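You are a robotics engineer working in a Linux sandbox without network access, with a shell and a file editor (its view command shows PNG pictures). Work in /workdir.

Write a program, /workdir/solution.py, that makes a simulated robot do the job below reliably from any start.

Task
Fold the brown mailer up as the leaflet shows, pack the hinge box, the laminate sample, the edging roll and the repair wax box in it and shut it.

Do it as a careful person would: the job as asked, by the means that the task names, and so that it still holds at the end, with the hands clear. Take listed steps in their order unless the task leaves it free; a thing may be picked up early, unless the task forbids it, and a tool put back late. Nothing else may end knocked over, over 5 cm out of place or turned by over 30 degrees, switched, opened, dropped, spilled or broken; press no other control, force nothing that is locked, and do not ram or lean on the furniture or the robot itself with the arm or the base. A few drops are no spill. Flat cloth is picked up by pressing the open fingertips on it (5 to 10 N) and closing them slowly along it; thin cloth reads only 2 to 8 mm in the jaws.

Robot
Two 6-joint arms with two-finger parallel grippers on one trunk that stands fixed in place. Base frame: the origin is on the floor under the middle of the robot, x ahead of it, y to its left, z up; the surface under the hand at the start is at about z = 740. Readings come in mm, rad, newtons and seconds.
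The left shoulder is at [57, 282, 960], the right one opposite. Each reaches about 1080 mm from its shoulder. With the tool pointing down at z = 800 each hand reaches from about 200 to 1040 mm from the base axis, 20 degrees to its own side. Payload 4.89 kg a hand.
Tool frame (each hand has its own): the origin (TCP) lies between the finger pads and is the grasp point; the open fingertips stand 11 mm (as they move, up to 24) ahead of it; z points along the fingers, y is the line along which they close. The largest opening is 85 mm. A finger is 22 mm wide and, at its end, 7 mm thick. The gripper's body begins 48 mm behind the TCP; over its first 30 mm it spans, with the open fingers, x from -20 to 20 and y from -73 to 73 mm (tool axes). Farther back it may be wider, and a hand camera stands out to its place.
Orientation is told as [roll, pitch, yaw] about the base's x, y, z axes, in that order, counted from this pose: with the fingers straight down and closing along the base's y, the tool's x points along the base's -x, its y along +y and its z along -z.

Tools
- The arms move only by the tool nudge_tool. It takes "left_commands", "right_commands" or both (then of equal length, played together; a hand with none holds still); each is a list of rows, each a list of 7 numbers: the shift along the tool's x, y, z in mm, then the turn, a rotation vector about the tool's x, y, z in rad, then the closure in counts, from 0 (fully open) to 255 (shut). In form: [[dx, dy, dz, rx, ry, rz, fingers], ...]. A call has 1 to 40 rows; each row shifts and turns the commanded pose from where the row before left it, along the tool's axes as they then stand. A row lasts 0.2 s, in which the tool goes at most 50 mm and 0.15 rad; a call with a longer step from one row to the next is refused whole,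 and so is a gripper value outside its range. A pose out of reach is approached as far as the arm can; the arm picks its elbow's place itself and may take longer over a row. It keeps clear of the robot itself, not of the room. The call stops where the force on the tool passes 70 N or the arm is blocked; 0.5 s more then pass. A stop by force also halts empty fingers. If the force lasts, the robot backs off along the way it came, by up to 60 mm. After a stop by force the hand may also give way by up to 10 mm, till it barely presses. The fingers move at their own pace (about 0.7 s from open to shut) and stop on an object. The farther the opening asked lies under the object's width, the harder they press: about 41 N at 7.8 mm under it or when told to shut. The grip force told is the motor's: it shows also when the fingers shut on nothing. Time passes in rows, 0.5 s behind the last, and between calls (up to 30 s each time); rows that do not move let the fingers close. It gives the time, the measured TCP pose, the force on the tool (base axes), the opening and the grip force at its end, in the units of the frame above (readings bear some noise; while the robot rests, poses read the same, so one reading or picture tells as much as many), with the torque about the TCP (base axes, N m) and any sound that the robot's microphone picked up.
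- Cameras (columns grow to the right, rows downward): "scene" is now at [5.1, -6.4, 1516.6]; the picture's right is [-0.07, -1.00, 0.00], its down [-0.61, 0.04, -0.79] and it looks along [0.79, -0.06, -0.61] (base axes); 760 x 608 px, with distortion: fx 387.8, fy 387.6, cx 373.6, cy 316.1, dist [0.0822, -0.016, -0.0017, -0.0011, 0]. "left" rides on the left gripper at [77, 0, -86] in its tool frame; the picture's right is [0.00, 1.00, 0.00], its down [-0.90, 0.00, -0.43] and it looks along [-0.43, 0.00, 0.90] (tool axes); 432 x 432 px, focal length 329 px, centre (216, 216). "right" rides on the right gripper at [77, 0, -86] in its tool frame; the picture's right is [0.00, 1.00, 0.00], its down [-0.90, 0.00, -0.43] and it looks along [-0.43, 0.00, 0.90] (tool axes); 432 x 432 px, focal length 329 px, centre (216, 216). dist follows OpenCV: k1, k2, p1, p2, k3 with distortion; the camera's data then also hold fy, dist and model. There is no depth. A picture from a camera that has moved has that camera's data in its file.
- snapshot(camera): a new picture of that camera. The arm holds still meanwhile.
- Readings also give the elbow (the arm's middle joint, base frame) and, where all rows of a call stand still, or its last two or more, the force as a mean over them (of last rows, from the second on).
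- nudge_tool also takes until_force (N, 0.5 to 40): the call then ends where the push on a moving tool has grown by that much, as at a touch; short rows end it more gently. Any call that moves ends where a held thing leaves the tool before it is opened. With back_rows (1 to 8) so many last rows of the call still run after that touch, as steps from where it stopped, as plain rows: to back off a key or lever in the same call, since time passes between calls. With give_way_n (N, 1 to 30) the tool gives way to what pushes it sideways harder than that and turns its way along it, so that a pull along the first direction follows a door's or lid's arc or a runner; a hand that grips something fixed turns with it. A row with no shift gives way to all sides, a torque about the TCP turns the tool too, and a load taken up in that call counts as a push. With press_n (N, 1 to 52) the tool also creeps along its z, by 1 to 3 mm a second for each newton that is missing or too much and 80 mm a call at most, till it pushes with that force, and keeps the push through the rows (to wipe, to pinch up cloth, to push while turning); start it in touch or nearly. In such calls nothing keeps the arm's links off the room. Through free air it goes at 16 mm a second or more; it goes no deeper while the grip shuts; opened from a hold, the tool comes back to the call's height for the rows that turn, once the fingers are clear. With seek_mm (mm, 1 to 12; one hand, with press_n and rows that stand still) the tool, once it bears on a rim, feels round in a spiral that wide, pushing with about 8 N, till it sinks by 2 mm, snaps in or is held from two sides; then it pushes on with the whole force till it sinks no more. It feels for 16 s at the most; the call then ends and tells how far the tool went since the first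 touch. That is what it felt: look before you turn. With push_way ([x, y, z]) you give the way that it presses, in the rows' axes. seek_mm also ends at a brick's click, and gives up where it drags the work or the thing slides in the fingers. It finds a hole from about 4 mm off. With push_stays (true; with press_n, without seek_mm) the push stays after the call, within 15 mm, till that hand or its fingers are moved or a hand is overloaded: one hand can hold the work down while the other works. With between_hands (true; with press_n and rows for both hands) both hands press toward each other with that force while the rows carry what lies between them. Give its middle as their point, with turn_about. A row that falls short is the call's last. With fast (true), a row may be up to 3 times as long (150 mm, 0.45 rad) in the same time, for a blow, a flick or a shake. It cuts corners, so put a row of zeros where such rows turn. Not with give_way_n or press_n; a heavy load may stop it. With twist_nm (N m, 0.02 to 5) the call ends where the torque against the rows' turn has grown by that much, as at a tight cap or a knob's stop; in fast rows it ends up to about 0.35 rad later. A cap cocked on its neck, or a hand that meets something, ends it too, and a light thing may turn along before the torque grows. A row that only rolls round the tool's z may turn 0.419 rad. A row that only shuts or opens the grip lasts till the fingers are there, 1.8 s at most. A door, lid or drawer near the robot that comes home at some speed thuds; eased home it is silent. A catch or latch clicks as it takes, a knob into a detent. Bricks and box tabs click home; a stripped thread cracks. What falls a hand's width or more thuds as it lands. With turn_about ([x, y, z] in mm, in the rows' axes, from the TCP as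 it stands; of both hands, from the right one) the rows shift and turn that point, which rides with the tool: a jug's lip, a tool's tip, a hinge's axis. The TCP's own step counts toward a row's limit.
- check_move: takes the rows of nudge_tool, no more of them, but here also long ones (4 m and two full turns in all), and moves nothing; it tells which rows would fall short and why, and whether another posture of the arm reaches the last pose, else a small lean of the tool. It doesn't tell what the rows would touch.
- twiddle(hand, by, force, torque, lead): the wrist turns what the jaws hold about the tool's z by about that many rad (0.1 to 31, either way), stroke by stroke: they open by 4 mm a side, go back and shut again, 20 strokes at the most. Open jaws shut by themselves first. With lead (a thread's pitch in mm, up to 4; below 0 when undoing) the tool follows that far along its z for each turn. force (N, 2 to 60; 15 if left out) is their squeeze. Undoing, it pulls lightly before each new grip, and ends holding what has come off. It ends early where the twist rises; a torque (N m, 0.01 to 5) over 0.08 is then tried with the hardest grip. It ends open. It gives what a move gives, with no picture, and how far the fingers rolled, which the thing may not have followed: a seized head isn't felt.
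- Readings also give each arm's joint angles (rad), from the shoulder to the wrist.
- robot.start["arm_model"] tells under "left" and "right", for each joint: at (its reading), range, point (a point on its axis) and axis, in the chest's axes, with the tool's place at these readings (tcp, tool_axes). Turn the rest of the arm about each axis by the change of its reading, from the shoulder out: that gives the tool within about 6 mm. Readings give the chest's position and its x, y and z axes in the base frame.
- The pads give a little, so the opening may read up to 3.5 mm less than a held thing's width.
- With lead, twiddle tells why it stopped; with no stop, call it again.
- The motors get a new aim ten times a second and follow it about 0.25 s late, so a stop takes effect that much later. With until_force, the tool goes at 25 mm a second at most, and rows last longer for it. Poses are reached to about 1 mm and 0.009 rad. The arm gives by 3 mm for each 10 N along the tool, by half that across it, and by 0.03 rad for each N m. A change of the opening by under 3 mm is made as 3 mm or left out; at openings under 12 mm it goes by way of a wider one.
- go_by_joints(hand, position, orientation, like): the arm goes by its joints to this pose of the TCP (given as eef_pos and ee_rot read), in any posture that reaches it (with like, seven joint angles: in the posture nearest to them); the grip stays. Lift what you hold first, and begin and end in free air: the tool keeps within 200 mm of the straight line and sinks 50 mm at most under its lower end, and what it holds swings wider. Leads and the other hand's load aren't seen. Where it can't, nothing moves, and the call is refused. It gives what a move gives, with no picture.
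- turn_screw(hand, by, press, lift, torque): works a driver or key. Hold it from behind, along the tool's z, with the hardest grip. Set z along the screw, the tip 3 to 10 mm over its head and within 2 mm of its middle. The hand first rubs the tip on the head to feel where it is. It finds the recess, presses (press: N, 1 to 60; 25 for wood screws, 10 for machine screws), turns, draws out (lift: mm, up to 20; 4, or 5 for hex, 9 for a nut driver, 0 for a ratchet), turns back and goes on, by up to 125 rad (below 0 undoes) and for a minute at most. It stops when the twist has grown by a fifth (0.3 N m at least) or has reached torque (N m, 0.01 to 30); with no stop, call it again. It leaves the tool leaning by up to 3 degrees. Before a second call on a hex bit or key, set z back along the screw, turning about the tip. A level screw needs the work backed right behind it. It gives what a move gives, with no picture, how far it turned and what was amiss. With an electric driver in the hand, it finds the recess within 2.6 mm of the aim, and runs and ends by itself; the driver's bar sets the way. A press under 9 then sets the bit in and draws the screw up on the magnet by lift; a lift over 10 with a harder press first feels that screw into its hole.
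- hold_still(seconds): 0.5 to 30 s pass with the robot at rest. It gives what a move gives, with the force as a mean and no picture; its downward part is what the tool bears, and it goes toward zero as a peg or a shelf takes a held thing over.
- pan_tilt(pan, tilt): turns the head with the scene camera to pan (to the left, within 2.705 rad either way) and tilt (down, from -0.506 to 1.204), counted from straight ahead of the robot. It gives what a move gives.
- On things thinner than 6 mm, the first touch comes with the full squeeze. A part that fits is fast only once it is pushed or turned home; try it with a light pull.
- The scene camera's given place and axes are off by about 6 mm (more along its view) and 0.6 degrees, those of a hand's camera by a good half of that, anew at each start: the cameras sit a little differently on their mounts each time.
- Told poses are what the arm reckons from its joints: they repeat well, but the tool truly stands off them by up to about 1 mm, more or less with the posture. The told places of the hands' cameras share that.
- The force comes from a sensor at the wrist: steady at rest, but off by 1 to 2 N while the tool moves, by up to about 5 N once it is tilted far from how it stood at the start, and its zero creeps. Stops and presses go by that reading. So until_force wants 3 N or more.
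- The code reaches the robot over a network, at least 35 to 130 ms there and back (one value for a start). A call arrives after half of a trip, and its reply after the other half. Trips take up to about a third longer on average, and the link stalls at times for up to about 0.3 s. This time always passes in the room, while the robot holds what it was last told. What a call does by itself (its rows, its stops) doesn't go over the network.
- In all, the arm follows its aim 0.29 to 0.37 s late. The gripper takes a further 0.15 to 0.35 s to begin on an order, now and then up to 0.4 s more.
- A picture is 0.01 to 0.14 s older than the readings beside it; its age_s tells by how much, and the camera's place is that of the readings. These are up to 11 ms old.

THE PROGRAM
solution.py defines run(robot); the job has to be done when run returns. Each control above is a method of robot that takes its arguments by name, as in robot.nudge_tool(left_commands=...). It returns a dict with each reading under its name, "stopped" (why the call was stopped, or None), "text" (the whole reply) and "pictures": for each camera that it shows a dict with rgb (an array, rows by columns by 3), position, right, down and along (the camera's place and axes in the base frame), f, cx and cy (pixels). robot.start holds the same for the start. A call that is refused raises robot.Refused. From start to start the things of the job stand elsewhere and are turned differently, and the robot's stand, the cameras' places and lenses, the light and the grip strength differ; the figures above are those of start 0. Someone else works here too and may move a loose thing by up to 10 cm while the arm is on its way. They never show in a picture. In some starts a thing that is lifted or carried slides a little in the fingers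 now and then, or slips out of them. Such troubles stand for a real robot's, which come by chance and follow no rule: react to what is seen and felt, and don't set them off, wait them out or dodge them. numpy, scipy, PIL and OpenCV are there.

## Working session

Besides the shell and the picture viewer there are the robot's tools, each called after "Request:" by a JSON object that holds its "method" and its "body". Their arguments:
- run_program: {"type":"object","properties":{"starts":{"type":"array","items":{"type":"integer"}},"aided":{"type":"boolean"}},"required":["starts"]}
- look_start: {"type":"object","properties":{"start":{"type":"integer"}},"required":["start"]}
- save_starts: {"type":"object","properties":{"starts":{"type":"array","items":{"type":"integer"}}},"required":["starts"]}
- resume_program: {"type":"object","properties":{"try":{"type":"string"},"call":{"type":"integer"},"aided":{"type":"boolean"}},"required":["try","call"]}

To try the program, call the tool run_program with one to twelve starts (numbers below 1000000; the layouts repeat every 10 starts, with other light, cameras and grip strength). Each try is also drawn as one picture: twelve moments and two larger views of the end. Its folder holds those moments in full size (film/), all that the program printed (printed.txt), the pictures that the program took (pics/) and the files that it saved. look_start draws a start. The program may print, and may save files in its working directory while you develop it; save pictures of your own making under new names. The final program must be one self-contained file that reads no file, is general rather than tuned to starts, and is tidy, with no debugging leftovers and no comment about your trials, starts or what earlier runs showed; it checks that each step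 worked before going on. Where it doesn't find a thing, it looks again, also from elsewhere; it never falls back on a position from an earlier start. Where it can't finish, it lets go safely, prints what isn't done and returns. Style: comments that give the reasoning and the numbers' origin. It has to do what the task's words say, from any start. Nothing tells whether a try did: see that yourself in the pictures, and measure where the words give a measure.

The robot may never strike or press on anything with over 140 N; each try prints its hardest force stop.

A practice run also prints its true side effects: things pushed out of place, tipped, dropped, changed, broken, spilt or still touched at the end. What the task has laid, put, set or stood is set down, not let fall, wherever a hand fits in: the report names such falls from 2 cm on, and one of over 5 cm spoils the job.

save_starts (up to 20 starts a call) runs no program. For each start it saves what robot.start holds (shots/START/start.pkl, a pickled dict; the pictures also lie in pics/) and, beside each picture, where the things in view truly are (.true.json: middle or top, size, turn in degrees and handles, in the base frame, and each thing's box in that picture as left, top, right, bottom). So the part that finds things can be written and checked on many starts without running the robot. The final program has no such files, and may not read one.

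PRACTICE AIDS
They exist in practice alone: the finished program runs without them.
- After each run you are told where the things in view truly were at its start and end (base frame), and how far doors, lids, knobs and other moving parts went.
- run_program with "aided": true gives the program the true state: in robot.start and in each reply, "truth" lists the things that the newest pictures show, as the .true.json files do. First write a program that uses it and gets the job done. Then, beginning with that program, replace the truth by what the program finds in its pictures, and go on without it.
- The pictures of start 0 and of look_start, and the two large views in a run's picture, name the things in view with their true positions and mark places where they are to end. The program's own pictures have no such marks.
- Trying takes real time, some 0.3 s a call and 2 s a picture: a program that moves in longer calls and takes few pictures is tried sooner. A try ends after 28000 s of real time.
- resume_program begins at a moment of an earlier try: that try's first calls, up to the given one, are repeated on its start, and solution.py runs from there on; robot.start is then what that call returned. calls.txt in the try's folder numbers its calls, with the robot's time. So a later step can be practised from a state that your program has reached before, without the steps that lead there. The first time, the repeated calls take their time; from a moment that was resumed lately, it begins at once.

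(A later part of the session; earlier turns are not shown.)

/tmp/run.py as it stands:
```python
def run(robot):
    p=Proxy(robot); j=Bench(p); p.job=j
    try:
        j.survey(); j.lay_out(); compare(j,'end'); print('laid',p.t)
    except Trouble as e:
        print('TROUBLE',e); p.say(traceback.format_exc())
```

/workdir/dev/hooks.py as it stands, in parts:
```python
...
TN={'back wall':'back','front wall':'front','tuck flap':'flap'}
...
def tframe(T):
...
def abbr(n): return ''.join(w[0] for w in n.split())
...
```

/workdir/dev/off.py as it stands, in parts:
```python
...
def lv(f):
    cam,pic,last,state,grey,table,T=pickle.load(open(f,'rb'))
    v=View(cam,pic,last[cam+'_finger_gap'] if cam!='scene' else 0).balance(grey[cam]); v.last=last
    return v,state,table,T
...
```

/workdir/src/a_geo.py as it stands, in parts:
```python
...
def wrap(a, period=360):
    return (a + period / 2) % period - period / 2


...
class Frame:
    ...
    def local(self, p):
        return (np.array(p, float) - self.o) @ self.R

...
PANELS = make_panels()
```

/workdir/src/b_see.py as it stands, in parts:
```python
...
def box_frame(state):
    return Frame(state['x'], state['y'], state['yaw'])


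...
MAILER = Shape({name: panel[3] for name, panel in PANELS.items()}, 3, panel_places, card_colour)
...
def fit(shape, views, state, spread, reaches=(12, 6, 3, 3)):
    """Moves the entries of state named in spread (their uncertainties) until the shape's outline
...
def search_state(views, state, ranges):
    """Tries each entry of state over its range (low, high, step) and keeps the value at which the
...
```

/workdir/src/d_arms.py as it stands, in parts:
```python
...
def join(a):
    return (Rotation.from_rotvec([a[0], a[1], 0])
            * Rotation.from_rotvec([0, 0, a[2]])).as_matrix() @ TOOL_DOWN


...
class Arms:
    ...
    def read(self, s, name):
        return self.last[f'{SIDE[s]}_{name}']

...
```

```bash
cd /workdir && cat dev/hooks.py dev/run.py dev/off.py mk; echo ------; cat dev/st3.py dev/st4.py; echo -----; cat /tmp/t6.py
```

```text
# ================= DEV HOOKS
import pickle, sys, traceback, os
PIV={'back wall':(0,64),'front wall':(0,-64),'left outer wall':(-103.4,0),'right outer wall':(103.4,0)}
FLAT={'left back ear':(-100,96.5),'right back ear':(100,96.5),'left front ear':(-100,-96.3),'right front ear':(100,-96.3),'left inner wall':(-173.1,0),'right inner wall':(173.1,0),'left wall top':(-166.3,0),'right wall top':(166.3,0),'lid':(0,127),'tuck flap':(0,251.7),'left lid wing':(-92.2,188),'right lid wing':(92.2,188)}
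TN={'back wall':'back','front wall':'front','tuck flap':'flap'}
for _s in ('left','right'): TN.update({_s+' outer wall':_s+' outer',_s+' wall top':_s+' top',_s+' inner wall':_s+' inner',_s+' lid wing':_s+' wing'})
def tframe(T):
    if 'brown mailer' not in T: return None
    m=T['brown mailer']; A=[(0,0)];B=[m['centre'][:2]]
    for n,t in T.items():
        if n in PIV: A.append(PIV[n]);B.append(t['pivot'][:2])
        elif n in FLAT and t['pivot'][2]<743 and t['centre'][2]<743: A.append(FLAT[n]);B.append(t['pivot'][:2])
    A=np.array(A,float);B=np.array(B,float)
    if len(A)<3: return Frame(m['centre'][0],m['centre'][1],m['yaw'])
    a=A-A.mean(0);b=B-B.mean(0); y=math.degrees(math.atan2((a[:,0]*b[:,1]-a[:,1]*b[:,0]).sum(),(a*b).sum()))
    o=B.mean(0)-rot(W,y)[:2,:2]@A.mean(0)
    return Frame(o[0],o[1],y)
def abbr(n): return ''.join(w[0] for w in n.split())
class Proxy:
    def __init__(s,r): s.r=r; s.start=r.start; s.Refused=r.Refused; s.n=0; s.job=None; s.T={}; s.f=open('log.txt','w'); s.t=0
    def say(s,*a): print(*a,file=s.f,flush=True)
    def __getattr__(s,name):
        def call(**k):
            r=getattr(s.r,name)(**k); s.n+=1
            if r.get('truth'): s.T={t['name'].replace('brown mailer ',''):t for t in r['truth']}
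            fr=[f for f in traceback.extract_stack()[:-1] if f.name not in('play','both','move','lift','wait','view','reaches','<listcomp>','<lambda>','<dictcomp>','<genexpr>')][-1]
            o=f'{s.n} {fr.name}:{fr.lineno}'
            if name in('nudge_tool','hold_still'):
                s.t=r['t']; F=s.job.frame if 'x' in s.job.state else ROOM
                for h in ('left','right'):
                    R=Rotation.from_euler('xyz',r[h+'_ee_rot']).as_matrix()@TOOL_DOWN; g=r[h+'_finger_gap']
                    if h+'_commands' in k or np.linalg.norm(r[h+'_wrist_force'])>4: o+=f" {h[0].upper()}{np.round(F.local(r[h+'_eef_pos']+R@tips(g))).astype(int).tolist()}F{np.round(F.R.T@r[h+'_wrist_force']).astype(int).tolist()}"+(f"g{g:.0f}/{r[h+'_grip_force']:.0f}" if 1<g<84 else '')
                m=s.T.get('brown mailer')
                if m: o+=f" | {np.round(F.local(m['centre'])).astype(int).tolist()}y{wrap(m['yaw']-F.yaw):.0f}"+(f"t{m['tilt']}" if m['tilt'] else '')
                o+=' '+' '.join(f"{abbr(n)}={t['now']:.0f}" for n,t in sorted(s.T.items()) if 'now' in t and abs(t['now'])>1.6)
                ex=[l[:110] for l in r['text'].split('\n') if not l.startswith(('t:','left_','right_','chest','head','left joints allow','right joints allow','stops so far'))]
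                if ex: o+=' TEXT '+str(ex)
                s.say(o.replace(', ',','))
            elif name=='check_move': s.say(o,'check',r['text'][:100])
            return r
        return call
def compare(job,tag):
    p=job.robot; F=tframe(p.T); o=f'{p.n} t={p.t:.0f} ## {tag}'
    if F and 'x' in job.state: o+=f" frame err {np.round(F.local(job.frame.o)[:2],1).tolist()} {wrap(job.frame.yaw-F.yaw):.1f} at {np.round(job.workplace.local(F.o)[:2],1).tolist()} {wrap(F.yaw+90):.1f}"
    for n,t in sorted(p.T.items()):
        if 'now' in t and (abs(t['now'])>2 or abs(job.state.get(TN.get(n,n),0))>2): o+=f" {abbr(n)}={job.state.get(TN.get(n,n),0):.0f}/{t['now']:.0f}"
    p.say(o)
def item_say(job,it,tag):
    p=job.robot; t=p.T.get(it.name) if it else None
    if it is None: p.say(p.n,'##',tag,'None')
    elif t: p.say(p.n,'##',tag,it.name[:5],np.round(job.frame.local(t['centre'])).astype(int).tolist(),'err',np.round(it.xy-t['centre'][:2],1).tolist(),0 if it.round else round(wrap(it.frame.yaw-t['yaw'],180),1),'tilt',t['tilt'],'misfit',round(it.misfit,1))
    else: p.say(p.n,'##',tag,it.name[:5],np.round(job.frame.local(it.frame.o)).astype(int).tolist(),round(wrap(it.frame.yaw+90,180)),'misfit',round(it.misfit,1))
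def wrapm(cls,name,after):
    if not hasattr(cls,name): return
    f=getattr(cls,name)
    def g(self,*a,**k):
        r=f(self,*a,**k); after(self,r,a); return r
    setattr(cls,name,g)
for _n in ('locate_blank','calibrate'): wrapm(Bench,_n,lambda j,r,a,_n=_n:compare(j,_n+f' table {np.round(j.table,1).tolist()}'))
wrapm(Bench,'spot',lambda j,r,a:len(a)>2 and item_say(j,r,'spot '+a[0][:5]))
wrapm(Bench,'survey',lambda j,r,a:[item_say(j,i,'survey') for i in j.items.values()])
wrapm(Bench,'plan_way',lambda j,r,a:j.robot.say('## way',[np.round(w).tolist() for w in r]))
def _saveview(j,v,a):
    p=j.robot; pickle.dump((v.camera,v.picture,j.arms.last and {k:x for k,x in j.arms.last.items() if k not in('pictures','truth')},dict(j.state),j.grey,j.table,p.T),open(f'v{p.n:03d}.pkl','wb'))
wrapm(Bench,'view',_saveview)
def steps(j):
    return [('survey',j.survey),('lay',j.lay_out),('back',j.fold_back_wall),('hold',lambda:(j.hold_flat(-1),j.look([1,0],{}))),('front',j.fold_front_wall),
     ('rbe',lambda:j.fold_ear(1,1)),('rfe',lambda:j.fold_ear(1,-1)),('swap',lambda:(j.change_hands(1),j.look([-1,0],{}))),('lbe',lambda:j.fold_ear(-1,1)),('lfe',lambda:j.fold_ear(-1,-1)),
     ('square',lambda:(j.square_walls(-1),j.stand_by(-1),j.look([-1,0],{}))),('lroll',lambda:(j.roll_side(-1),j.let_wall_go(-1),j.flatten_top(-1),j.stand_by(-1),j.look([-1,0],{}))),
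     ('swap2',lambda:(j.change_hands(-1),j.look([1,0],{}))),('wingb',lambda:j.bend_wing_back(1)),('rroll',lambda:(j.roll_side(1),j.slide_in(1),j.let_wall_go(1),j.flatten_top(1),j.stand_by(1),j.look([1,-1,0],{})))]
def _look(j,r,a):
    compare(j,'look'); F=tframe(j.robot.T)
    if F: j.state.update(x=F.x,y=F.y,yaw=F.yaw)
wrapm(Tray,'look',_look)
RESUME=None
def run(robot):
    p=Proxy(robot); first=0
    if RESUME:
        d=pickle.load(open(f'/workdir/runs/{RESUME[0]}/s_{RESUME[1]}.pkl','rb'))
        if 'left_eef_pos' not in p.start: p.start=robot.hold_still(seconds=0.5); d['n']+=1
    j=Tray(p); p.job=j
    if RESUME: j.__dict__.update(d['job']); j.arms.aim=d['aim']; p.n=d['n']; first=d['i']; j.items={k:Item(k,*v) for k,v in d['items'].items()}
    try:
        for i,(name,f) in list(enumerate(steps(j)))[first:]:
            pickle.dump({'job':{k:v for k,v in j.__dict__.items() if k not in('robot','arms','items')},'items':{k:(v.size,*v.xy,v.frame.yaw) for k,v in j.items.items()},'aim':j.arms.aim,'n':p.n,'i':i},open(f's_{name}.pkl','wb'))
            p.say('#### step',name,'after call',p.n); f()
        print('done',p.t)
    except Trouble as e:
        print('TROUBLE',name,e); p.say(traceback.format_exc())
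import glob,pickle,os
exec(''.join(open(f).read() for f in sorted(glob.glob('/workdir/src/*.py'))))
_h=open('/workdir/dev/hooks.py').read(); exec(_h[:_h.index('class Proxy')])
def lv(f):
    cam,pic,last,state,grey,table,T=pickle.load(open(f,'rb'))
    v=View(cam,pic,last[cam+'_finger_gap'] if cam!='scene' else 0).balance(grey[cam]); v.last=last
    return v,state,table,T
def tstate(state,T):
    F=tframe(T); s=dict(state)
    if F: s.update(x=F.x,y=F.y,yaw=F.yaw)
    s.update({TN.get(n,n):t['now'] for n,t in T.items() if 'now' in t}); return s
def overlay(v,state,k=1):
    im=cv2.resize(v.picture['rgb'][...,::-1],None,fx=k,fy=k,interpolation=cv2.INTER_CUBIC); fr=cv2.resize(v.free,None,fx=k,fy=k)
    im[fr<.5]=(im[fr<.5]*0.6+(0,0,70)).astype(np.uint8)
    nm,pt,o=MAILER.silhouette(v,state)
    if len(nm):
        px=MAILER.pixels(v,state,nm,pt,o); off,g=find_edges(v,card_colour(v),px,o,3)
        for p,a in zip(px,g): cv2.circle(im,tuple(np.round((p+.5)*k-.5).astype(int)),1,(0,255,0) if a else (255,0,255),-1)
    return im
def tile(ims,n):
    h=max(i.shape[0] for i in ims); w=max(i.shape[1] for i in ims); ims=[np.pad(i,((0,h-i.shape[0]),(0,w-i.shape[1]),(0,0))) for i in ims]
    while len(ims)%n: ims.append(0*ims[0])
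    cv2.imwrite('/tmp/s.png',np.vstack([np.hstack(ims[k:k+n]) for k in range(0,len(ims),n)]))
#!/bin/sh
cd /workdir; cat src/*.py dev/hooks.py dev/run.py > solution.py; python3 -m py_compile solution.py
------
HINGE=np.array([0,64,64.5]); LID=124.7
def lid_axes(b): return np.array([0,-cosd(b),sind(b)]),np.array([0,-sind(b),-cosd(b)])
def wing_way(F,s,ph,b,gap=0):
    e,m=lid_axes(b); n=s*sind(ph)*U-cosd(ph)*m
    R=ori(az(s,lin(ph,[30,130],[-90,-60])),lin(ph,[30,130],[50,35]),az(s,lin(ph,[0,60,140],[18,0,-55])))
    r=lin(ph,[0,90],[41,44])
    p=HINGE+lin(ph,[0,90],[52,62])*e+s*(92.2+r*cosd(ph))*U+r*sind(ph)*m+n*(gap+1.5+11*abs(n@R[:,0])+7*abs(n@R[:,1]))
    return F.pose(p,R)
def wing_lid(ph): return lin(ph,[0,40,100,150],[112,100,104,112])
def wing(g,F,s,top=178):
    h=HAND[s]; p,R=wing_way(F,s,0,128,8)
    g.one(h,[F.pose([s*220,20,160],F.R.T@R),(p+F.R@[s*60,0,30],R)],g=255); g.one(h,(p,R),step=20); g.show('behind',F)
    for phs in ((0,15,30),(45,60,75,90),(105,120,135),(150,165,top)):
        g.one(h,[wing_way(F,s,a,wing_lid(a)) for a in phs],step=10); g.show(f'wing{phs[-1]}',F)
    g.wait(4); g.show('dwelt',F)
    g.one(h,[wing_way(F,s,a,wing_lid(a)) for a in (160,140,120,100,80,60)],step=20); g.one(h,g.shifted(h,F.R@[s*70,-20,40])); g.show('wingout',F)
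def rim_R(s): return ori(az(s,0),32,az(s,-66))
def rim_hold(g,F,s,depth=22):
    h=HAND[s]; R=rim_R(s); P=lambda du,dv,w:F.pose([s*(107+du),-14+dv,w],R)
    g.one(h,[F.pose([s*190,-10,150],R),P(8,0,100)],g=255); g.one(h,P(0,0,80),step=15)
    g.one(h,[P(0,0,71),P(-0.05*depth,-0.1*depth,71-depth)],step=5); g.show('rim',F)
def off_rim(g,F,s):
    h=HAND[s]; release(g,h,20); g.one(h,[g.shifted(h,F.R@[s*60,-10,30]),F.pose([s*220,-10,160],ori(-90,20,az(s,0)))])
def flap_way(F,s,b,ps,G,r=22,lean=None,u=40):
    e=lid_axes(b)[0]; f=lid_axes(b-ps)[0]
    lean=90-b+ps+(8 if ps>0 else 0) if lean is None else lean
    return (*F.pose(HINGE+LID*e+r*f+s*u*U,ori(az(s,0),lean,-90),(0,0,ext(G))),G)
def flap_lid(ps): return lin(ps,[20,100],[90,115])
def flap(g,F,s,b0=112,top=100):
    h=HAND[s]; p,R,G=flap_way(F,s,b0,0,80,lean=5)
    g.one(h,[F.pose([s*200,0,250],ori(az(s,-45),10,-90)),(p+[0,0,60],R,G)]); g.one(h,(p,R,G),step=15); g.show('over',F)
    g.one(h,[flap_way(F,s,b,0,G,lean=0) for b,G in ((105,60),(98,40),(92,20),(90,8))],step=10,rest=3); g.show(f'fork {g.last[h+"_finger_gap"]}',F)
    for pss in ((10,20,30,40),(55,70),(85,top)):
        g.one(h,[flap_way(F,s,flap_lid(a),a,8) for a in pss],step=12); g.show(f'flap{pss[-1]}',F)
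    g.wait(3)
    g.one(h,[flap_way(F,s,112,a,G,lean=a-22) for a,G in ((85,8),(70,10),(58,30))],step=15); g.show('relax',F)
    g.one(h,flap_way(F,s,112,58,30,r=85,lean=36),step=20); g.show('flapout',F)
def push_way(F,s,b,gap=0):
    e,m=lid_axes(b); R=ori(-90,lin(b,[50,110],[0,12]),az(s,0))
    return F.pose(HINGE+108*e-m*(gap+1.5+11*abs(m@R[:,0])+7*abs(m@R[:,1]))+s*10*U,R)
def lower_lid(g,F,s,b0=122):
    h=HAND[s]; p,R=push_way(F,s,b0,8)
    g.one(h,[F.pose([s*170,60,200],F.R.T@R),(p+F.R@[s*130,0,0],R),(p,R)],g=255); g.show('behind',F)
    for bs in ((110,100,90,80),(70,),(60,),(50,),(40,),(30,)):
        g.one(h,[push_way(F,s,b) for b in bs],step=10); g.show(f'lid{bs[-1]}',F)
        assert np.linalg.norm(g.force(h))<8
    g.wait(3)
    g.one(h,[push_way(F,s,b) for b in (40,50,60,70,80)],step=20); g.one(h,g.shifted(h,[0,0,70])); g.show('lidout',F)
def vee_way(F,s,b,ps,r=36,back=0,u=25):
    """tips on the lid and on the flap, r from the crease"""
    e,m=lid_axes(b); f,k=lid_axes(b-ps); c=HINGE+LID*e
    A=c-r*e-1.5*m; B=c+r*f-1.5*k; G=np.linalg.norm(A-B); R=ori(az(s,0),ps/2-b,-90)
    return (*F.pose((A+B)/2+s*u*U-back*R[:,2],R,(0,0,ext(G))),G)
def back_tip(F,s,b,G,lean,d=89,u=25):
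    e,m=lid_axes(b); return (*F.pose(HINGE+d*e-1.5*m+s*u*U,ori(az(s,0),lean,-90),(0,-s*G/2,ext(G))),G)
def shut(g,F,s):
    h=HAND[s]; p,R,G=back_tip(F,s,72,80,-12,d=95)
    g.one(h,[(p+[0,0,50],R,G)]); g.one(h,[(p,R,G),back_tip(F,s,62,75,-14,d=92),back_tip(F,s,52,70,-16)],step=12); g.show('onlid',F)
    for way in (((46,68),(42,78)),((38,92),(34,106),(31,114)),((26,116),),((20,113),)):
        g.one(h,[vee_way(F,s,*a) for a in way],step=6); g.show(f'vee{way[-1]}',F)
    g.one(h,[back_tip(F,s,19,60,25),back_tip(F,s,18,84,10)],step=10); g.show('opened',F)
    for bs in ((12,6),(0,-3)):
        g.one(h,[back_tip(F,s,b,84,5) for b in bs],step=5); g.show(f'down{bs[-1]}',F)
    g.wait(4); g.show('dwelt',F)
    g.one(h,g.shifted(h,[0,0,60]),step=10); g.show('up',F)
def wfork_way(F,s,b,ph,G,r=24,turn=None):
    e,m=lid_axes(b); a=ph+(8 if ph>0 else 0) if turn is None else turn
    o=s*cosd(a)*U+sind(a)*m; z=-(sind(55)*o+cosd(55)*e); x=cosd(55)*o-sind(55)*e
    return (*F.pose(HINGE+62*e+s*92.2*U+r*(s*cosd(ph)*U+sind(ph)*m),np.stack([x,np.cross(z,x),z],1),(0,0,ext(G))),G)
def wing_fork(g,F,s,b0=112):
    h=HAND[s]; p,R,G=wfork_way(F,s,b0,0,70)
    g.one(h,[(F.pose([s*230,20,170],ori())[0],R,G),(p-60*R[:,2],R,G)]); g.one(h,(p,R,G),step=15); g.show('astride',F)
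    g.one(h,[wfork_way(F,s,b,0,G) for b,G in ((b0,40),(110,20),(108,8))],step=10,rest=3); g.show(f'fork {g.last[h+"_finger_gap"]}',F)
    g.one(h,[wfork_way(F,s,108,a,8) for a in (10,20,35,50,65,80)],step=12); g.show('wfork',F)
    g.one(h,[wfork_way(F,s,110,a,G,turn=a) for a,G in ((65,10),(50,20),(40,36))],step=15)
    p,R=g.cmd[h]; g.one(h,(p-60*R[:,2],R),step=20); g.show('wforkout',F)
def wing_push(g,F,s,top=178):
    h=HAND[s]; p,R=wing_way(F,s,20,118,10)
    g.one(h,[(p+F.R@[s*60,0,30],R,0)]); g.one(h,(p,R),step=20); g.show('behind',F)
    for phs in ((30,45,60,75,90),(105,120,135),(150,165,top)):
        g.one(h,[wing_way(F,s,a,lin(a,[30,80,150],[114,106,112])) for a in phs],step=10); g.show(f'wing{phs[-1]}',F)
    g.wait(4); g.show('dwelt',F)
    g.one(h,[wing_way(F,s,a,112) for a in (160,140,120,100,80,60)],step=20); g.one(h,g.shifted(h,F.R@[s*70,-20,40])); g.show('wingout',F)
SIZE={'hinge box':(80,45,18),'laminate sample':(70,45,18),'repair wax box':(70,35,17),'edging roll':(54,54,19)}
def true_item(g,name):
    g.snap('scene'); T=g.truth()
    if name in g.seen and name not in T: return g.seen[name]
    if name not in T: g.snap('left'); T=g.truth()
    if name not in T: g.snap('right'); T=g.truth()
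    t=T[name]; return np.array(t['centre'][:2]),t['yaw']
def side(g,F,s,R=None):
    h=HAND[s]; g.one(h,(F.pose([s*270,-20,125],ori())[0],g.cmd[h][1] if R is None else R),step=30)
def pick(g,F,s,name,across,lean=0):
    h=HAND[s]; c,yaw=true_item(g,name); wd=SIZE[name][across]
    cam=180 if name=='edging roll' else yaw+(90 if across==0 else 0); cam=180+(cam-180+90)%180-90
    I=Frame(c[0],c[1],cam); R=ori(0,lean,0); P=lambda w:I.pose([0,0,w+11*sind(lean)],R,(0,0,ext(wd)))
    side(g,F,s); g.one(h,[(*P(150),min(85,wd+30))]); g.snap(h); g.one(h,[P(40)],step=30); g.one(h,P(5),step=10)
    g.one(h,g.cmd[h],g=counts(wd-6),rest=2); print('grip',name,g.last[h+'_finger_gap'],g.last[h+'_grip_force'],g.force(h))
    g.load[h]=wd; g.one(h,P(20),step=8); g.one(h,P(125),step=30,rest=3); print('lifted',g.last[h+'_finger_gap'],g.last[h+'_grip_force'],g.force(h)); g.snap(h); side(g,F,s)
    return wd
def put(g,F,s,wd,u,v,R,lean=0):
    h=HAND[s]; P=lambda w:F.pose([u,v,w+11*sind(lean)],R,(0,0,ext(wd)))
    g.one(h,P(120),step=30); g.snap(h); g.one(h,P(30),step=15); g.show('in',F); g.one(h,P(7),step=5,rest=1); g.show('down',F)
    g.load={}; g.one(h,g.cmd[h],g=counts(wd+5),rest=2); g.show('open',F); g.one(h,P(30),step=8); g.one(h,P(90),step=25)
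def shove(g,F,s,a,b,R,G):
    h=HAND[s]; P=lambda p,w:(*F.pose([*p,w],R,(0,0,ext(G))),G)
    g.one(h,[P(a,90),P(a,35)]); g.one(h,P(a,11),step=8); g.show('by',F); g.one(h,P(b,11),step=6,rest=1); g.show('shoved',F)
    g.one(h,[P(np.array(b)+3*unit(np.subtract(a,b)),14),P(b,120)])
def items_say(g,F):
    g.snap('scene'); T=g.truth()
    print({n:(F.local(T[n]['centre']).round(0).tolist(),round(wrap(T[n]['yaw']-F.yaw)),T[n]['tilt']) for n in SIZE if n in T})
def pack_back(g,F,s,name,k):
    wd=pick(g,F,s,name,1); u=k*(84-SIZE[name][0]/2-2)
    put(g,F,s,wd,u,0,ori(az(s,0))); shove(g,F,s,(u,-38),(u,0.5),ori(-90,6,90),15); g.snap(HAND[s]); items_say(g,F)
def pack_wax(g,F,s):
    wd=pick(g,F,s,'repair wax box',0,lean=0); put(g,F,s,wd,s*20,-20,ori(-90)); shove(g,F,s,(-s*34,-20),(s*1,-20),ori(-90,12,az(s,0)),0); g.snap(HAND[s]); items_say(g,F)
def pack_roll(g,F,s,k):
    wd=pick(g,F,s,'edging roll',0); put(g,F,s,wd,k*30,-21,ori(-90)); g.one(HAND[s],g.shifted(HAND[s],[0,0,40])); g.snap(HAND[s]); items_say(g,F)
def retry(f,*a):
    for k in range(3):
        try: return f(*a)
        except Slip: h=HAND[a[2]]; a[0].one(h,a[0].shifted(h,[0,0,60]))
-----
exec(open('/workdir/dev/off.py').read())
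def track(views,state,angles,loose=4):
    state=search_state(views,state,{k:(*r,5) for k,r in angles.items()})
    spread={k:(6 if k in angles else 3 if state.get(k) else 0.7) for k in PANELS if k!='base'}
    return fit(MAILER,views,state,{**spread,'x':loose,'y':loose,'yaw':loose/3},(12,8,4,3,3))
ims=[]
seq=[((72,),{'back':12,'lid':5,'right wing':55},{}),((82,83),{'back':92,'lid':-23,'left back ear':-44,'right back ear':-44,'right wing':33},{'back':(0,130),'lid':(-40,40)}),((87,88),{},{}),
((95,96),{'front':92,'left front ear':-44,'right front ear':-44},{'front':(0,130)}),((103,104),{'right back ear':90},{'right back ear':(-45,100)}),((111,112),{'right front ear':90},{'right front ear':(-45,100)}),((119,120),{},{}),
((127,128),{'left back ear':90},{'left back ear':(-45,100)}),((135,136),{'left front ear':90},{'left front ear':(-45,100)}),((144,145),{'front':92,'back':92},{}),((166,167),{'left outer':90,'left top':90,'left inner':90},{}),((174,175),{},{}),((201,202,203),{'right outer':90,'right top':90,'right inner':90,'right wing':0},{})]
state=None
import time
for ns,setv,ang in seq:
    L=[lv(f'runs/043_start0/v{n:03d}.pkl') for n in ns]; views=[l[0] for l in L]; T={}
    for l in L: T.update(l[3])
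    if state is None: state=L[0][1]
    if ns[0]==201: state['x']+=44
    state.update(setv); t0=time.time(); state,ag=track(views,state,ang); F=tframe(T)
    print(ns,np.round(F.local(box_frame(state).o)[:2],1),round(wrap(state['yaw']-F.yaw),1),ag,' '.join(f"{abbr(n)}={state.get(TN.get(n,n),0):.0f}/{t['now']:.0f}" for n,t in sorted(T.items()) if 'now' in t and abs(t['now'])+abs(state.get(TN.get(n,n),0))>3),round(time.time()-t0,1))
    if ns[0] in(72,82,95,111,135,166,174,201): ims+=[overlay(v,state,2)[600:960,560:992] if v.camera=='scene' else overlay(v,state)[:360] for v in views]
tile(ims,4)
```

```bash
cd /workdir && python3 - <<'E'
p='src/b_see.py'; s=open(p).read()
s+='''

def track(views, state, angles, slack):
    """The mailer in these views, starting from its expected state. Its place may be off by about
    `slack`; each panel named in `angles` may stand anywhere in the range given."""
    if slack > 10:
        state = search_state(views, state, {key: (state[key] - d, state[key] + d, d / 12) for key, d
                                            in (('x', 100), ('y', 100), ('yaw', 30))})
    state = search_state(views, state, {key: (*span, 5) for key, span in angles.items()})
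    spread = {key: 6 if key in angles else 3 if abs(state.get(key, 0)) > 5 else 1
              for key in PANELS if key != 'base'}
    return fit(MAILER, views, state, {**spread, 'x': slack, 'y': slack, 'yaw': slack / 3},
               (12, 8, 4, 3, 3))
'''
open(p,'w').write(s)
E
cat > /tmp/t7.py <<'E'
exec(open('/workdir/dev/off.py').read())
seq=[((72,),{'back':12,'lid':5,'right wing':55},{}),((82,83),{'back':92,'lid':-23,'left back ear':-44,'right back ear':-44,'right wing':33},{'back':(0,130),'lid':(-40,40)}),((87,88),{},{}),
((95,96),{'front':92,'left front ear':-44,'right front ear':-44},{'front':(0,130)}),((103,104),{'right back ear':90},{'right back ear':(-45,100)}),((111,112),{'right front ear':90},{'right front ear':(-45,100)}),((119,120),{},{}),
((127,128),{'left back ear':90},{'left back ear':(-45,100)}),((135,136),{'left front ear':90},{'left front ear':(-45,100)}),((144,145),{'front':92,'back':92},{}),((166,167),{'left outer':90,'left top':90,'left inner':90},{}),((174,175),{},{}),((201,202,203),{'right outer':90,'right top':90,'right inner':90,'right wing':0},{})]
state=None
import time
for ns,setv,ang in seq:
    L=[lv(f'runs/043_start0/v{n:03d}.pkl') for n in ns]; views=[l[0] for l in L]; T={}
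    for l in L: T.update(l[3])
    if state is None: state=L[0][1]
    if ns[0]==201: state['x']+=44
    state.update(setv); t0=time.time(); s0=dict(state); state,ag=track(views,state,ang,4); F=tframe(T)
    er=lambda st:f"{np.round(F.local(box_frame(st).o)[:2],1)} {wrap(st['yaw']-F.yaw):.1f}"
    print(ns,er(state),ag,' '.join(f"{abbr(n)}={state.get(TN.get(n,n),0):.0f}/{t['now']:.0f}" for n,t in sorted(T.items()) if 'now' in t and abs(t['now'])+abs(state.get(TN.get(n,n),0))>3),round(time.time()-t0,1))
    if ns[0] in (82,119,174,201):
        for d in ((8,8,2),(15,-10,-4),(30,20,10),(60,-70,-15)):
            s1={**s0,'x':s0['x']+d[0],'y':s0['y']+d[1],'yaw':s0['yaw']+d[2]}
            a,ga=track(views,s1,ang,4); b,gb=track(views,s1,ang,15)
            print('     ',d,er(a),ga,'| wide',er(b),gb)
E
python3 /tmp/t7.py
```

```text
(72,) [ 1.2 -0.1] 0.3 176 bw=11/11 l=5/6 rlw=55/54 0.1
(82, 83) [ 0.9 -0.6] 0.3 290 bw=90/90 lbe=-43/-44 l=-23/-23 rbe=-43/-44 rlw=36/34 0.6
      (8, 8, 2) [ 0.9 -0.5] 0.3 290 | wide [ 0.9 -0.7] 0.3 290
      (15, -10, -4) [0.9 0.1] -0.0 285 | wide [ 0.9 -0.6] 0.3 289
      (30, 20, 10) [-17.7  31.5] 10.8 24 | wide [ 1.  -0.8] 0.4 292
      (60, -70, -15) [71.6 59.3] -14.0 8 | wide [ 1.  -0.9] 0.4 289
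(87, 88) [0.7 0. ] 0.3 267 bw=89/90 lbe=-43/-44 l=-23/-23 rlw=36/34 0.1
(95, 96) [ 0.6 -0.3] 0.1 270 bw=89/90 fw=94/94 lbe=-43/-44 lfe=-44/-44 l=-22/-23 rlw=36/34 0.3
(103, 104) [ 0.7 -0.2] 0.1 292 bw=84/83 fw=94/94 lbe=-43/-44 lfe=-44/-44 l=-24/-23 rbe=88/87 rlw=35/34 0.3
(111, 112) [ 0.7 -0.4] 0.0 284 bw=83/83 fw=94/84 lbe=-43/-44 lfe=-44/-44 l=-24/-23 rbe=87/87 rfe=90/88 0.3
(119, 120) [ 0. -1.] 0.0 255 bw=82/83 fw=94/84 lbe=-44/-44 l=-24/-23 rbe=87/87 rfe=90/88 rlw=36/34 0.1
      (8, 8, 2) [-0.  -0.8] 0.1 253 | wide [-0.  -1.1] 0.0 254
      (15, -10, -4) [ 0.1 -0.9] -0.0 254 | wide [-0.  -1.1] -0.0 255
      (30, 20, 10) [-3.8 28.7] 9.0 63 | wide [-0.  -1.1] 0.0 254
      (60, -70, -15) [72.8 59.6] -15.0 5 | wide [-0.  -1.1] -0.0 254
(127, 128) [ 0.4 -1. ] 0.1 277 bw=79/80 fw=94/84 lbe=88/86 l=-24/-23 rbe=87/87 rfe=90/88 rlw=36/34 0.3
(135, 136) [ 0.  -1.8] -0.1 278 bw=78/80 fw=94/84 lbe=88/86 lfe=90/88 l=-23/-24 rbe=87/87 rfe=90/88 rlw=36/34 0.3
(144, 145) [ 0.4 -0.4] 0.2 275 bw=92/92 fw=92/92 lbe=88/86 lfe=90/88 l=-20/-20 rbe=86/87 rfe=90/88 rlw=36/34 0.1
(166, 167) [ 0.5 -0.8] 0.5 258 bw=90/90 fw=92/91 lbe=88/90 lfe=90/90 liw=90/86 low=89/90 lwt=90/93 l=-21/-20 rbe=86/87 rfe=90/88 rlw=36/34 0.1
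(174, 175) [ 0.9 -0.4] 0.1 285 bw=90/90 fw=92/91 liw=90/86 low=89/90 lwt=90/93 l=-21/-20 rbe=87/87 rfe=90/88 rlw=36/34 0.1
      (8, 8, 2) [ 0.8 -0.3] 0.1 285 | wide [ 0.9 -0.4] 0.1 286
      (15, -10, -4) [0.8 0.7] -0.4 283 | wide [ 0.9 -0.3] 0.0 284
      (30, 20, 10) [-11.1  29.5] 10.0 66 | wide [ 0.9 -0.4] 0.1 286
      (60, -70, -15) [64.7 54.4] -13.3 14 | wide [ 0.9 -0.3] -0.0 283
(201, 202, 203) [ 0.9 -1.5] 0.4 594 liw=90/86 low=89/90 lwt=90/93 l=-23/-26 rbe=84/90 rfe=90/90 riw=90/86 rlw=-0/-4 row=89/90 rwt=90/94 0.2
      (8, 8, 2) [ 0.8 -1.4] 0.4 579 | wide [ 0.9 -1.5] 0.4 587
      (15, -10, -4) [ 1.  -1.3] 0.2 584 | wide [ 0.9 -1.5] 0.4 588
      (30, 20, 10) [ 0.7 -1.3] 0.6 578 | wide [ 0.9 -1.5] 0.4 587
      (60, -70, -15) [69.8 55.7] -15.3 0 | wide [ 0.9 -1.5] 0.4 588
```

```bash
cd /workdir && grep -n "def release" -A6 dev/lib1.py; grep -n "def one" -A25 dev/lib1.py | head -50; ls runs | tail -5; tail -45 runs/043_start0/log.txt | cut -c1-220
```

```text
100:    def one(s,h,way,g=None,**kw): return s.move(**{h:way,'g'+h[0]:g},**kw)
101-    def shifted(s,h,d): return s.cmd[h][0]+np.array(d,float), s.cmd[h][1]
102-    def snap(s,c):
103-        r=s.r.snapshot(camera=c); s.n+=1
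104-        if 'truth' in r: s.last=dict(s.last,truth=r['truth'])
105-        return r['pictures'][c]
106-    def truth(s): return {t['name'].replace('brown mailer ',''):t for t in s.last['truth']}
107-    def ang(s,*names):
108-        T=s.truth(); return [T[n]['now'] if n in T else None for n in names]
109-    def frame(s):
110-        T=s.truth(); m=T['brown mailer']; return Frame(m['centre'][0],m['centre'][1],m['yaw'])
111-    def show(s,tag,F,hands=('left','right')):
112-        T=s.truth() if 'truth' in s.last else {}
113-        ang=' '.join(f"{''.join(w[0] for w in n.split())}={t['now']:.0f}" for n,t in sorted(T.items()) if 'now' in t and abs(t['now'])>1.6)
114-        m=T.get('brown mailer')
115-        ms=f"{np.round(F.local(m['centre'])).astype(int).tolist()} y{m['yaw']-F.yaw:.0f} t{m['tilt']}" if m else ''
116-        hs=' '.join(f"{h[0].upper()}{np.round(F.local(s.tip(h))).astype(int).tolist()} F{np.round(F.R.T@s.force(h),1).tolist()}" for h in hands)
117-        print(f"{s.n} {tag} {hs} | {ms} | {ang}".replace(', ',','))
118-PIV={'back wall':(0,64),'front wall':(0,-64),'left outer wall':(-103.4,0),'right outer wall':(103.4,0)}
119-FLAT={'left back ear':(-100,96.5),'right back ear':(100,96.5),'left front ear':(-100,-96.3),'right front ear':(100,-96.3),'left inner wall':(-173.1,0),'right inner wall':(173.1,0),'left wall top':(-166.3,0),'right wall top':(166.3,0),'lid':(0,127),'tuck flap':(0,251.7),'left lid wing':(-92.2,188),'right lid wing':(92.2,188)}
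120-def tframe(g):
121-    T=g.truth(); A=[(0,0)];B=[T['brown mailer']['centre'][:2]]
122-    for n,t in T.items():
123-        if n in PIV: A.append(PIV[n]);B.append(t['pivot'][:2])
124-        elif n in FLAT and t['pivot'][2]<743 and t['centre'][2]<743: A.append(FLAT[n]);B.append(t['pivot'][:2])
125-    A=np.array(A,float);B=np.array(B,float)
042_start2
042_start8
042_start9
043_start0
043_start1
158 let_wall_go:1145 L[-100,-6,3]F[1,0,0]g24/0 R[23,14,3]F[2,1,36] | [0,1,1]y-0 bw=90 fw=91 lbe=90 lfe=90 liw=100 low=90 lwt=80 l=-20 rbe=87 rfe=88
159 let_wall_go:1146 L[-100,-7,6]F[1,0,0]g24/0 R[23,14,3]F[2,0,36] | [0,1,1]y-0 bw=90 fw=91 lbe=90 lfe=90 liw=100 low=90 lwt=80 l=-20 rbe=87 rfe=88
160 let_wall_go:1146 L[-100,-7,100]F[1,0,0]g24/0 R[23,14,3]F[2,1,36] | [0,1,1]y-0 bw=90 fw=91 lbe=90 lfe=90 liw=100 low=90 lwt=80 rbe=87 rfe=88
161 flatten_top:1151 L[-99,-16,83]F[1,0,1] R[23,14,3]F[2,1,36] | [0,1,1]y-0 bw=90 fw=91 lbe=90 lfe=90 liw=100 low=90 lwt=80 rbe=87 rfe=88
162 flatten_top:1152 L[-98,-15,65]F[-1,-7,35] R[23,14,3]F[1,2,35] | [0,1,1]y-0 bw=90 fw=91 lbe=90 lfe=90 liw=86 low=90 lwt=94 rbe=87 rfe=88
163 flatten_top:1153 L[-98,-16,67]F[0,0,0] R[23,14,3]F[2,1,36] | [0,1,1]y-0 bw=90 fw=91 lbe=90 lfe=90 liw=86 low=90 lwt=93 rbe=87 rfe=88
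164 flatten_top:1153 L[-98,-16,113]F[1,0,0] R[22,14,3]F[1,1,36] | [0,1,1]y-0 bw=90 fw=91 lbe=90 lfe=90 liw=86 low=90 lwt=93 rbe=87 rfe=88
165 stand_by:1022 L[-220,-11,157]F[1,0,0] R[23,14,3]F[0,1,36] | [0,1,1]y-0 bw=90 fw=91 lbe=90 lfe=90 liw=86 low=90 lwt=93 l=-20 rbe=87 rfe=88
167 t=293 ## look frame err [-0.1, -0.6] 0.1 at [-5.8, -3.0] 0.1 bw=92/90 fw=92/91 liw=90/86 low=90/90 lwt=90/93 l=0/-20 rbe=90/87 rfe=90/88 rlw=0/34
#### step swap2 after call 167
168 change_hands:1026 R[23,15,6]F[0,0,-1] | [1,0,1]y-0 bw=90 fw=91 liw=86 low=90 lwt=93 l=-20 rbe=87 rfe=88 rlw=34
169 change_hands:1026 R[23,15,111]F[0,0,-1] | [1,0,1]y-0 bw=90 fw=91 liw=86 low=90 lwt=93 l=-20 rbe=87 rfe=88 rlw=34
170 stand_by:1022 R[220,-8,158]F[-1,1,0] | [1,0,1]y-0 liw=86 low=90 lwt=93 l=-20 rbe=87 rfe=88 rlw=34
171 hold_inside:1018 L[-46,11,118]F[1,1,0] | [1,0,1]y-0 bw=90 fw=91 liw=86 low=90 lwt=93 l=-20 rlw=34
172 press_base:1003 L[-21,11,12]F[1,0,0] | [1,0,1]y-0 bw=90 fw=91 liw=86 low=90 lwt=93 l=-20 rbe=87 rfe=88 rlw=34
173 press_base:1004 L[-22,12,3]F[-5,-2,36] | [1,0,1]y-0 bw=90 fw=91 liw=86 low=90 lwt=93 l=-20 rbe=87 rfe=88 rlw=34
175 t=304 ## look frame err [-1.1, -0.0] -0.1 at [-4.7, -3.0] 0.2 bw=92/90 fw=92/91 liw=90/86 low=90/90 lwt=90/93 l=0/-20 rbe=90/87 rfe=90/88 rlw=0/34
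#### step wingb after call 175
176 bend_wing_back:1109 L[-23,12,3]F[-5,-3,37] R[129,26,110]F[-1,0,0] | [0,0,1]y-0 bw=90 fw=91 liw=86 low=90 lwt=93 l=-20 rbe=87 rfe=88 rlw=34
177 bend_wing_back:1110 L[-23,12,3]F[-5,-2,35] R[129,102,102]F[-1,-2,1] | [0,0,1]y-0 bw=86 fw=91 liw=86 low=90 lwt=93 l=-34 rbe=87 rfe=88 rlw=-18
178 bend_wing_back:1111 L[-23,12,3]F[-5,-2,35] R[129,27,110]F[-1,1,0] | [0,0,1]y-0 bw=88 fw=91 liw=86 low=90 lwt=93 l=-26 rbe=87 rfe=88 rlw=-4
#### step rroll after call 178
179 roll_side:1119 L[-23,12,3]F[-4,-3,36] R[154,-98,-30]F[-3,1,1] | [0,0,1]y-0 bw=88 fw=91 liw=86 low=90 lwt=93 l=-26 rbe=87 rfe=88
180 roll_side:1120 L[-23,12,3]F[-5,-2,36] R[154,-57,-29]F[-2,0,0] | [0,0,1]y-0 bw=88 fw=91 liw=86 low=90 lwt=93 l=-26 rbe=87 rfe=88
181 roll_side:1121 L[-22,12,3]F[-4,-1,35] R[115,-59,45]F[-1,2,0] | [0,0,1]y-0 bw=88 fw=91 liw=86 low=90 lwt=93 l=-26 rbe=89 rfe=89 row=87
182 roll_side:1122 L[-22,12,3]F[-4,-2,35] R[143,-21,110]F[0,-1,0] | [0,0,1]y-0 bw=88 fw=91 liw=86 low=90 lwt=93 rbe=88 rfe=89 riw=3 rlw=-4 row=76 rwt=3
183 roll_side:1124 L[-22,12,3]F[-4,-1,36] R[143,-21,113]F[0,-1,0]g55/0 | [0,0,1]y-0 bw=88 fw=91 liw=86 low=90 lwt=93 rbe=89 rfe=90 riw=4 rlw=-4 row=87 rwt=4
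184 roll_side:1125 L[-22,12,3]F[-4,-2,35] R[88,-20,64]F[1,1,2]g55/0 | [0,0,1]y-0 bw=88 fw=91 liw=86 low=90 lwt=93 rbe=90 rfe=90 riw=12 rlw=-4 row=90 rwt=82
185 roll_side:1127 L[-22,12,3]F[0,2,34] R[97,-7,17]F[-7,-7,8]g18/18 | [1,1,1]y1 bw=88 fw=91 liw=86 low=90 lwt=93 l=-26 rbe=90 rfe=90 riw=94 row=89 rwt=77
186 roll_side:1131 L[-22,12,3]F[0,2,34] R[101,-7,18]F[-5,-4,7]g10/22 | [1,1,1]y1 bw=87 fw=91 liw=86 low=90 lwt=93 l=-26 rbe=90 rfe=90 riw=109 row=90 rwt=71
187 roll_side:1133 L[-22,12,3]F[0,3,33] R[101,-6,14]F[-1,-10,31]g10/23 | [1,1,1]y1 bw=88 fw=91 liw=86 low=90 lwt=93 l=-26 rbe=90 rfe=90 riw=99 row=90 rwt=82 TEXT ['heard: click,click']
188 roll_side:1136 L[-22,12,3]F[-1,2,34] R[101,-6,13]F[-3,-6,4]g10/22 | [1,1,1]y1 bw=89 fw=91 liw=86 low=90 lwt=93 l=-26 rbe=90 rfe=90 riw=98 row=90 rwt=82
189 slide_in:1158 L[-22,11,6]F[1,1,0] | [1,3,2]y1 bw=89 fw=91 liw=86 low=90 lwt=93 l=-26 rbe=90 rfe=90 riw=98 row=90 rwt=82
190 slide_in:1158 L[-22,11,111]F[0,0,0] | [1,3,2]y-0 bw=89 fw=91 liw=86 lwt=93 l=-26 rbe=90 rfe=90 riw=98 row=90 rwt=82
191 stand_by:1022 L[-220,-12,158]F[1,0,0] | [1,3,2]y-0 bw=89 fw=91 lwt=93 l=-26 rbe=90 rfe=90 riw=98 rlw=-4 row=90 rwt=82
192 slide_in:1161 R[101,39,13]F[-1,-3,3]g10/22 | [2,46,1]y1 bw=89 fw=91 liw=86 lwt=93 l=-26 rbe=90 rfe=90 riw=98 rlw=-4 row=90 rwt=82
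193 let_wall_go:1145 R[102,-4,13]F[-1,-1,0]g24/0 | [1,3,1]y1 bw=89 fw=91 liw=86 lwt=93 l=-26 rbe=90 rfe=90 riw=97 rlw=-4 row=90 rwt=82
194 let_wall_go:1146 R[103,-2,16]F[-1,0,-1]g24/0 | [1,3,1]y1 bw=89 fw=91 lwt=93 l=-26 rbe=90 rfe=90 riw=97 rlw=-4 row=90 rwt=82
195 let_wall_go:1146 R[102,-3,111]F[-1,0,0]g24/0 | [1,3,1]y1 bw=89 fw=91 lwt=93 l=-26 rbe=90 rfe=90 riw=97 rlw=-4 row=90 rwt=82
196 flatten_top:1151 R[100,-13,83]F[-1,0,0] | [1,3,1]y1 bw=89 fw=91 lwt=93 l=-26 rbe=90 rfe=90 riw=97 rlw=-4 row=90 rwt=82
197 flatten_top:1152 R[99,-13,65]F[0,-9,33] | [1,3,2]y1 bw=89 fw=91 lwt=93 l=-26 rbe=90 rfe=90 riw=86 rlw=-4 row=90 rwt=94
198 flatten_top:1153 R[100,-11,67]F[0,0,-1] | [2,4,1]y1 bw=89 fw=91 lwt=93 l=-26 rbe=90 rfe=90 riw=86 rlw=-4 row=90 rwt=94
199 flatten_top:1153 R[100,-11,113]F[-1,0,-1] | [2,4,1]y1 bw=89 fw=91 lwt=93 l=-26 rbe=90 rfe=90 riw=86 rlw=-4 row=90 rwt=94
200 stand_by:1022 R[221,-9,158]F[-1,1,0] | [2,4,1]y1 liw=86 low=90 lwt=93 l=-26 rbe=90 rfe=90 riw=86 rlw=-4 row=90 rwt=94
203 t=356 ## look frame err [-1.7, -4.2] -0.4 at [-3.1, 44.2] 0.6 liw=90/86 low=90/90 lwt=90/93 l=0/-26 riw=90/86 rlw=0/-4 row=90/90 rwt=90/94
```

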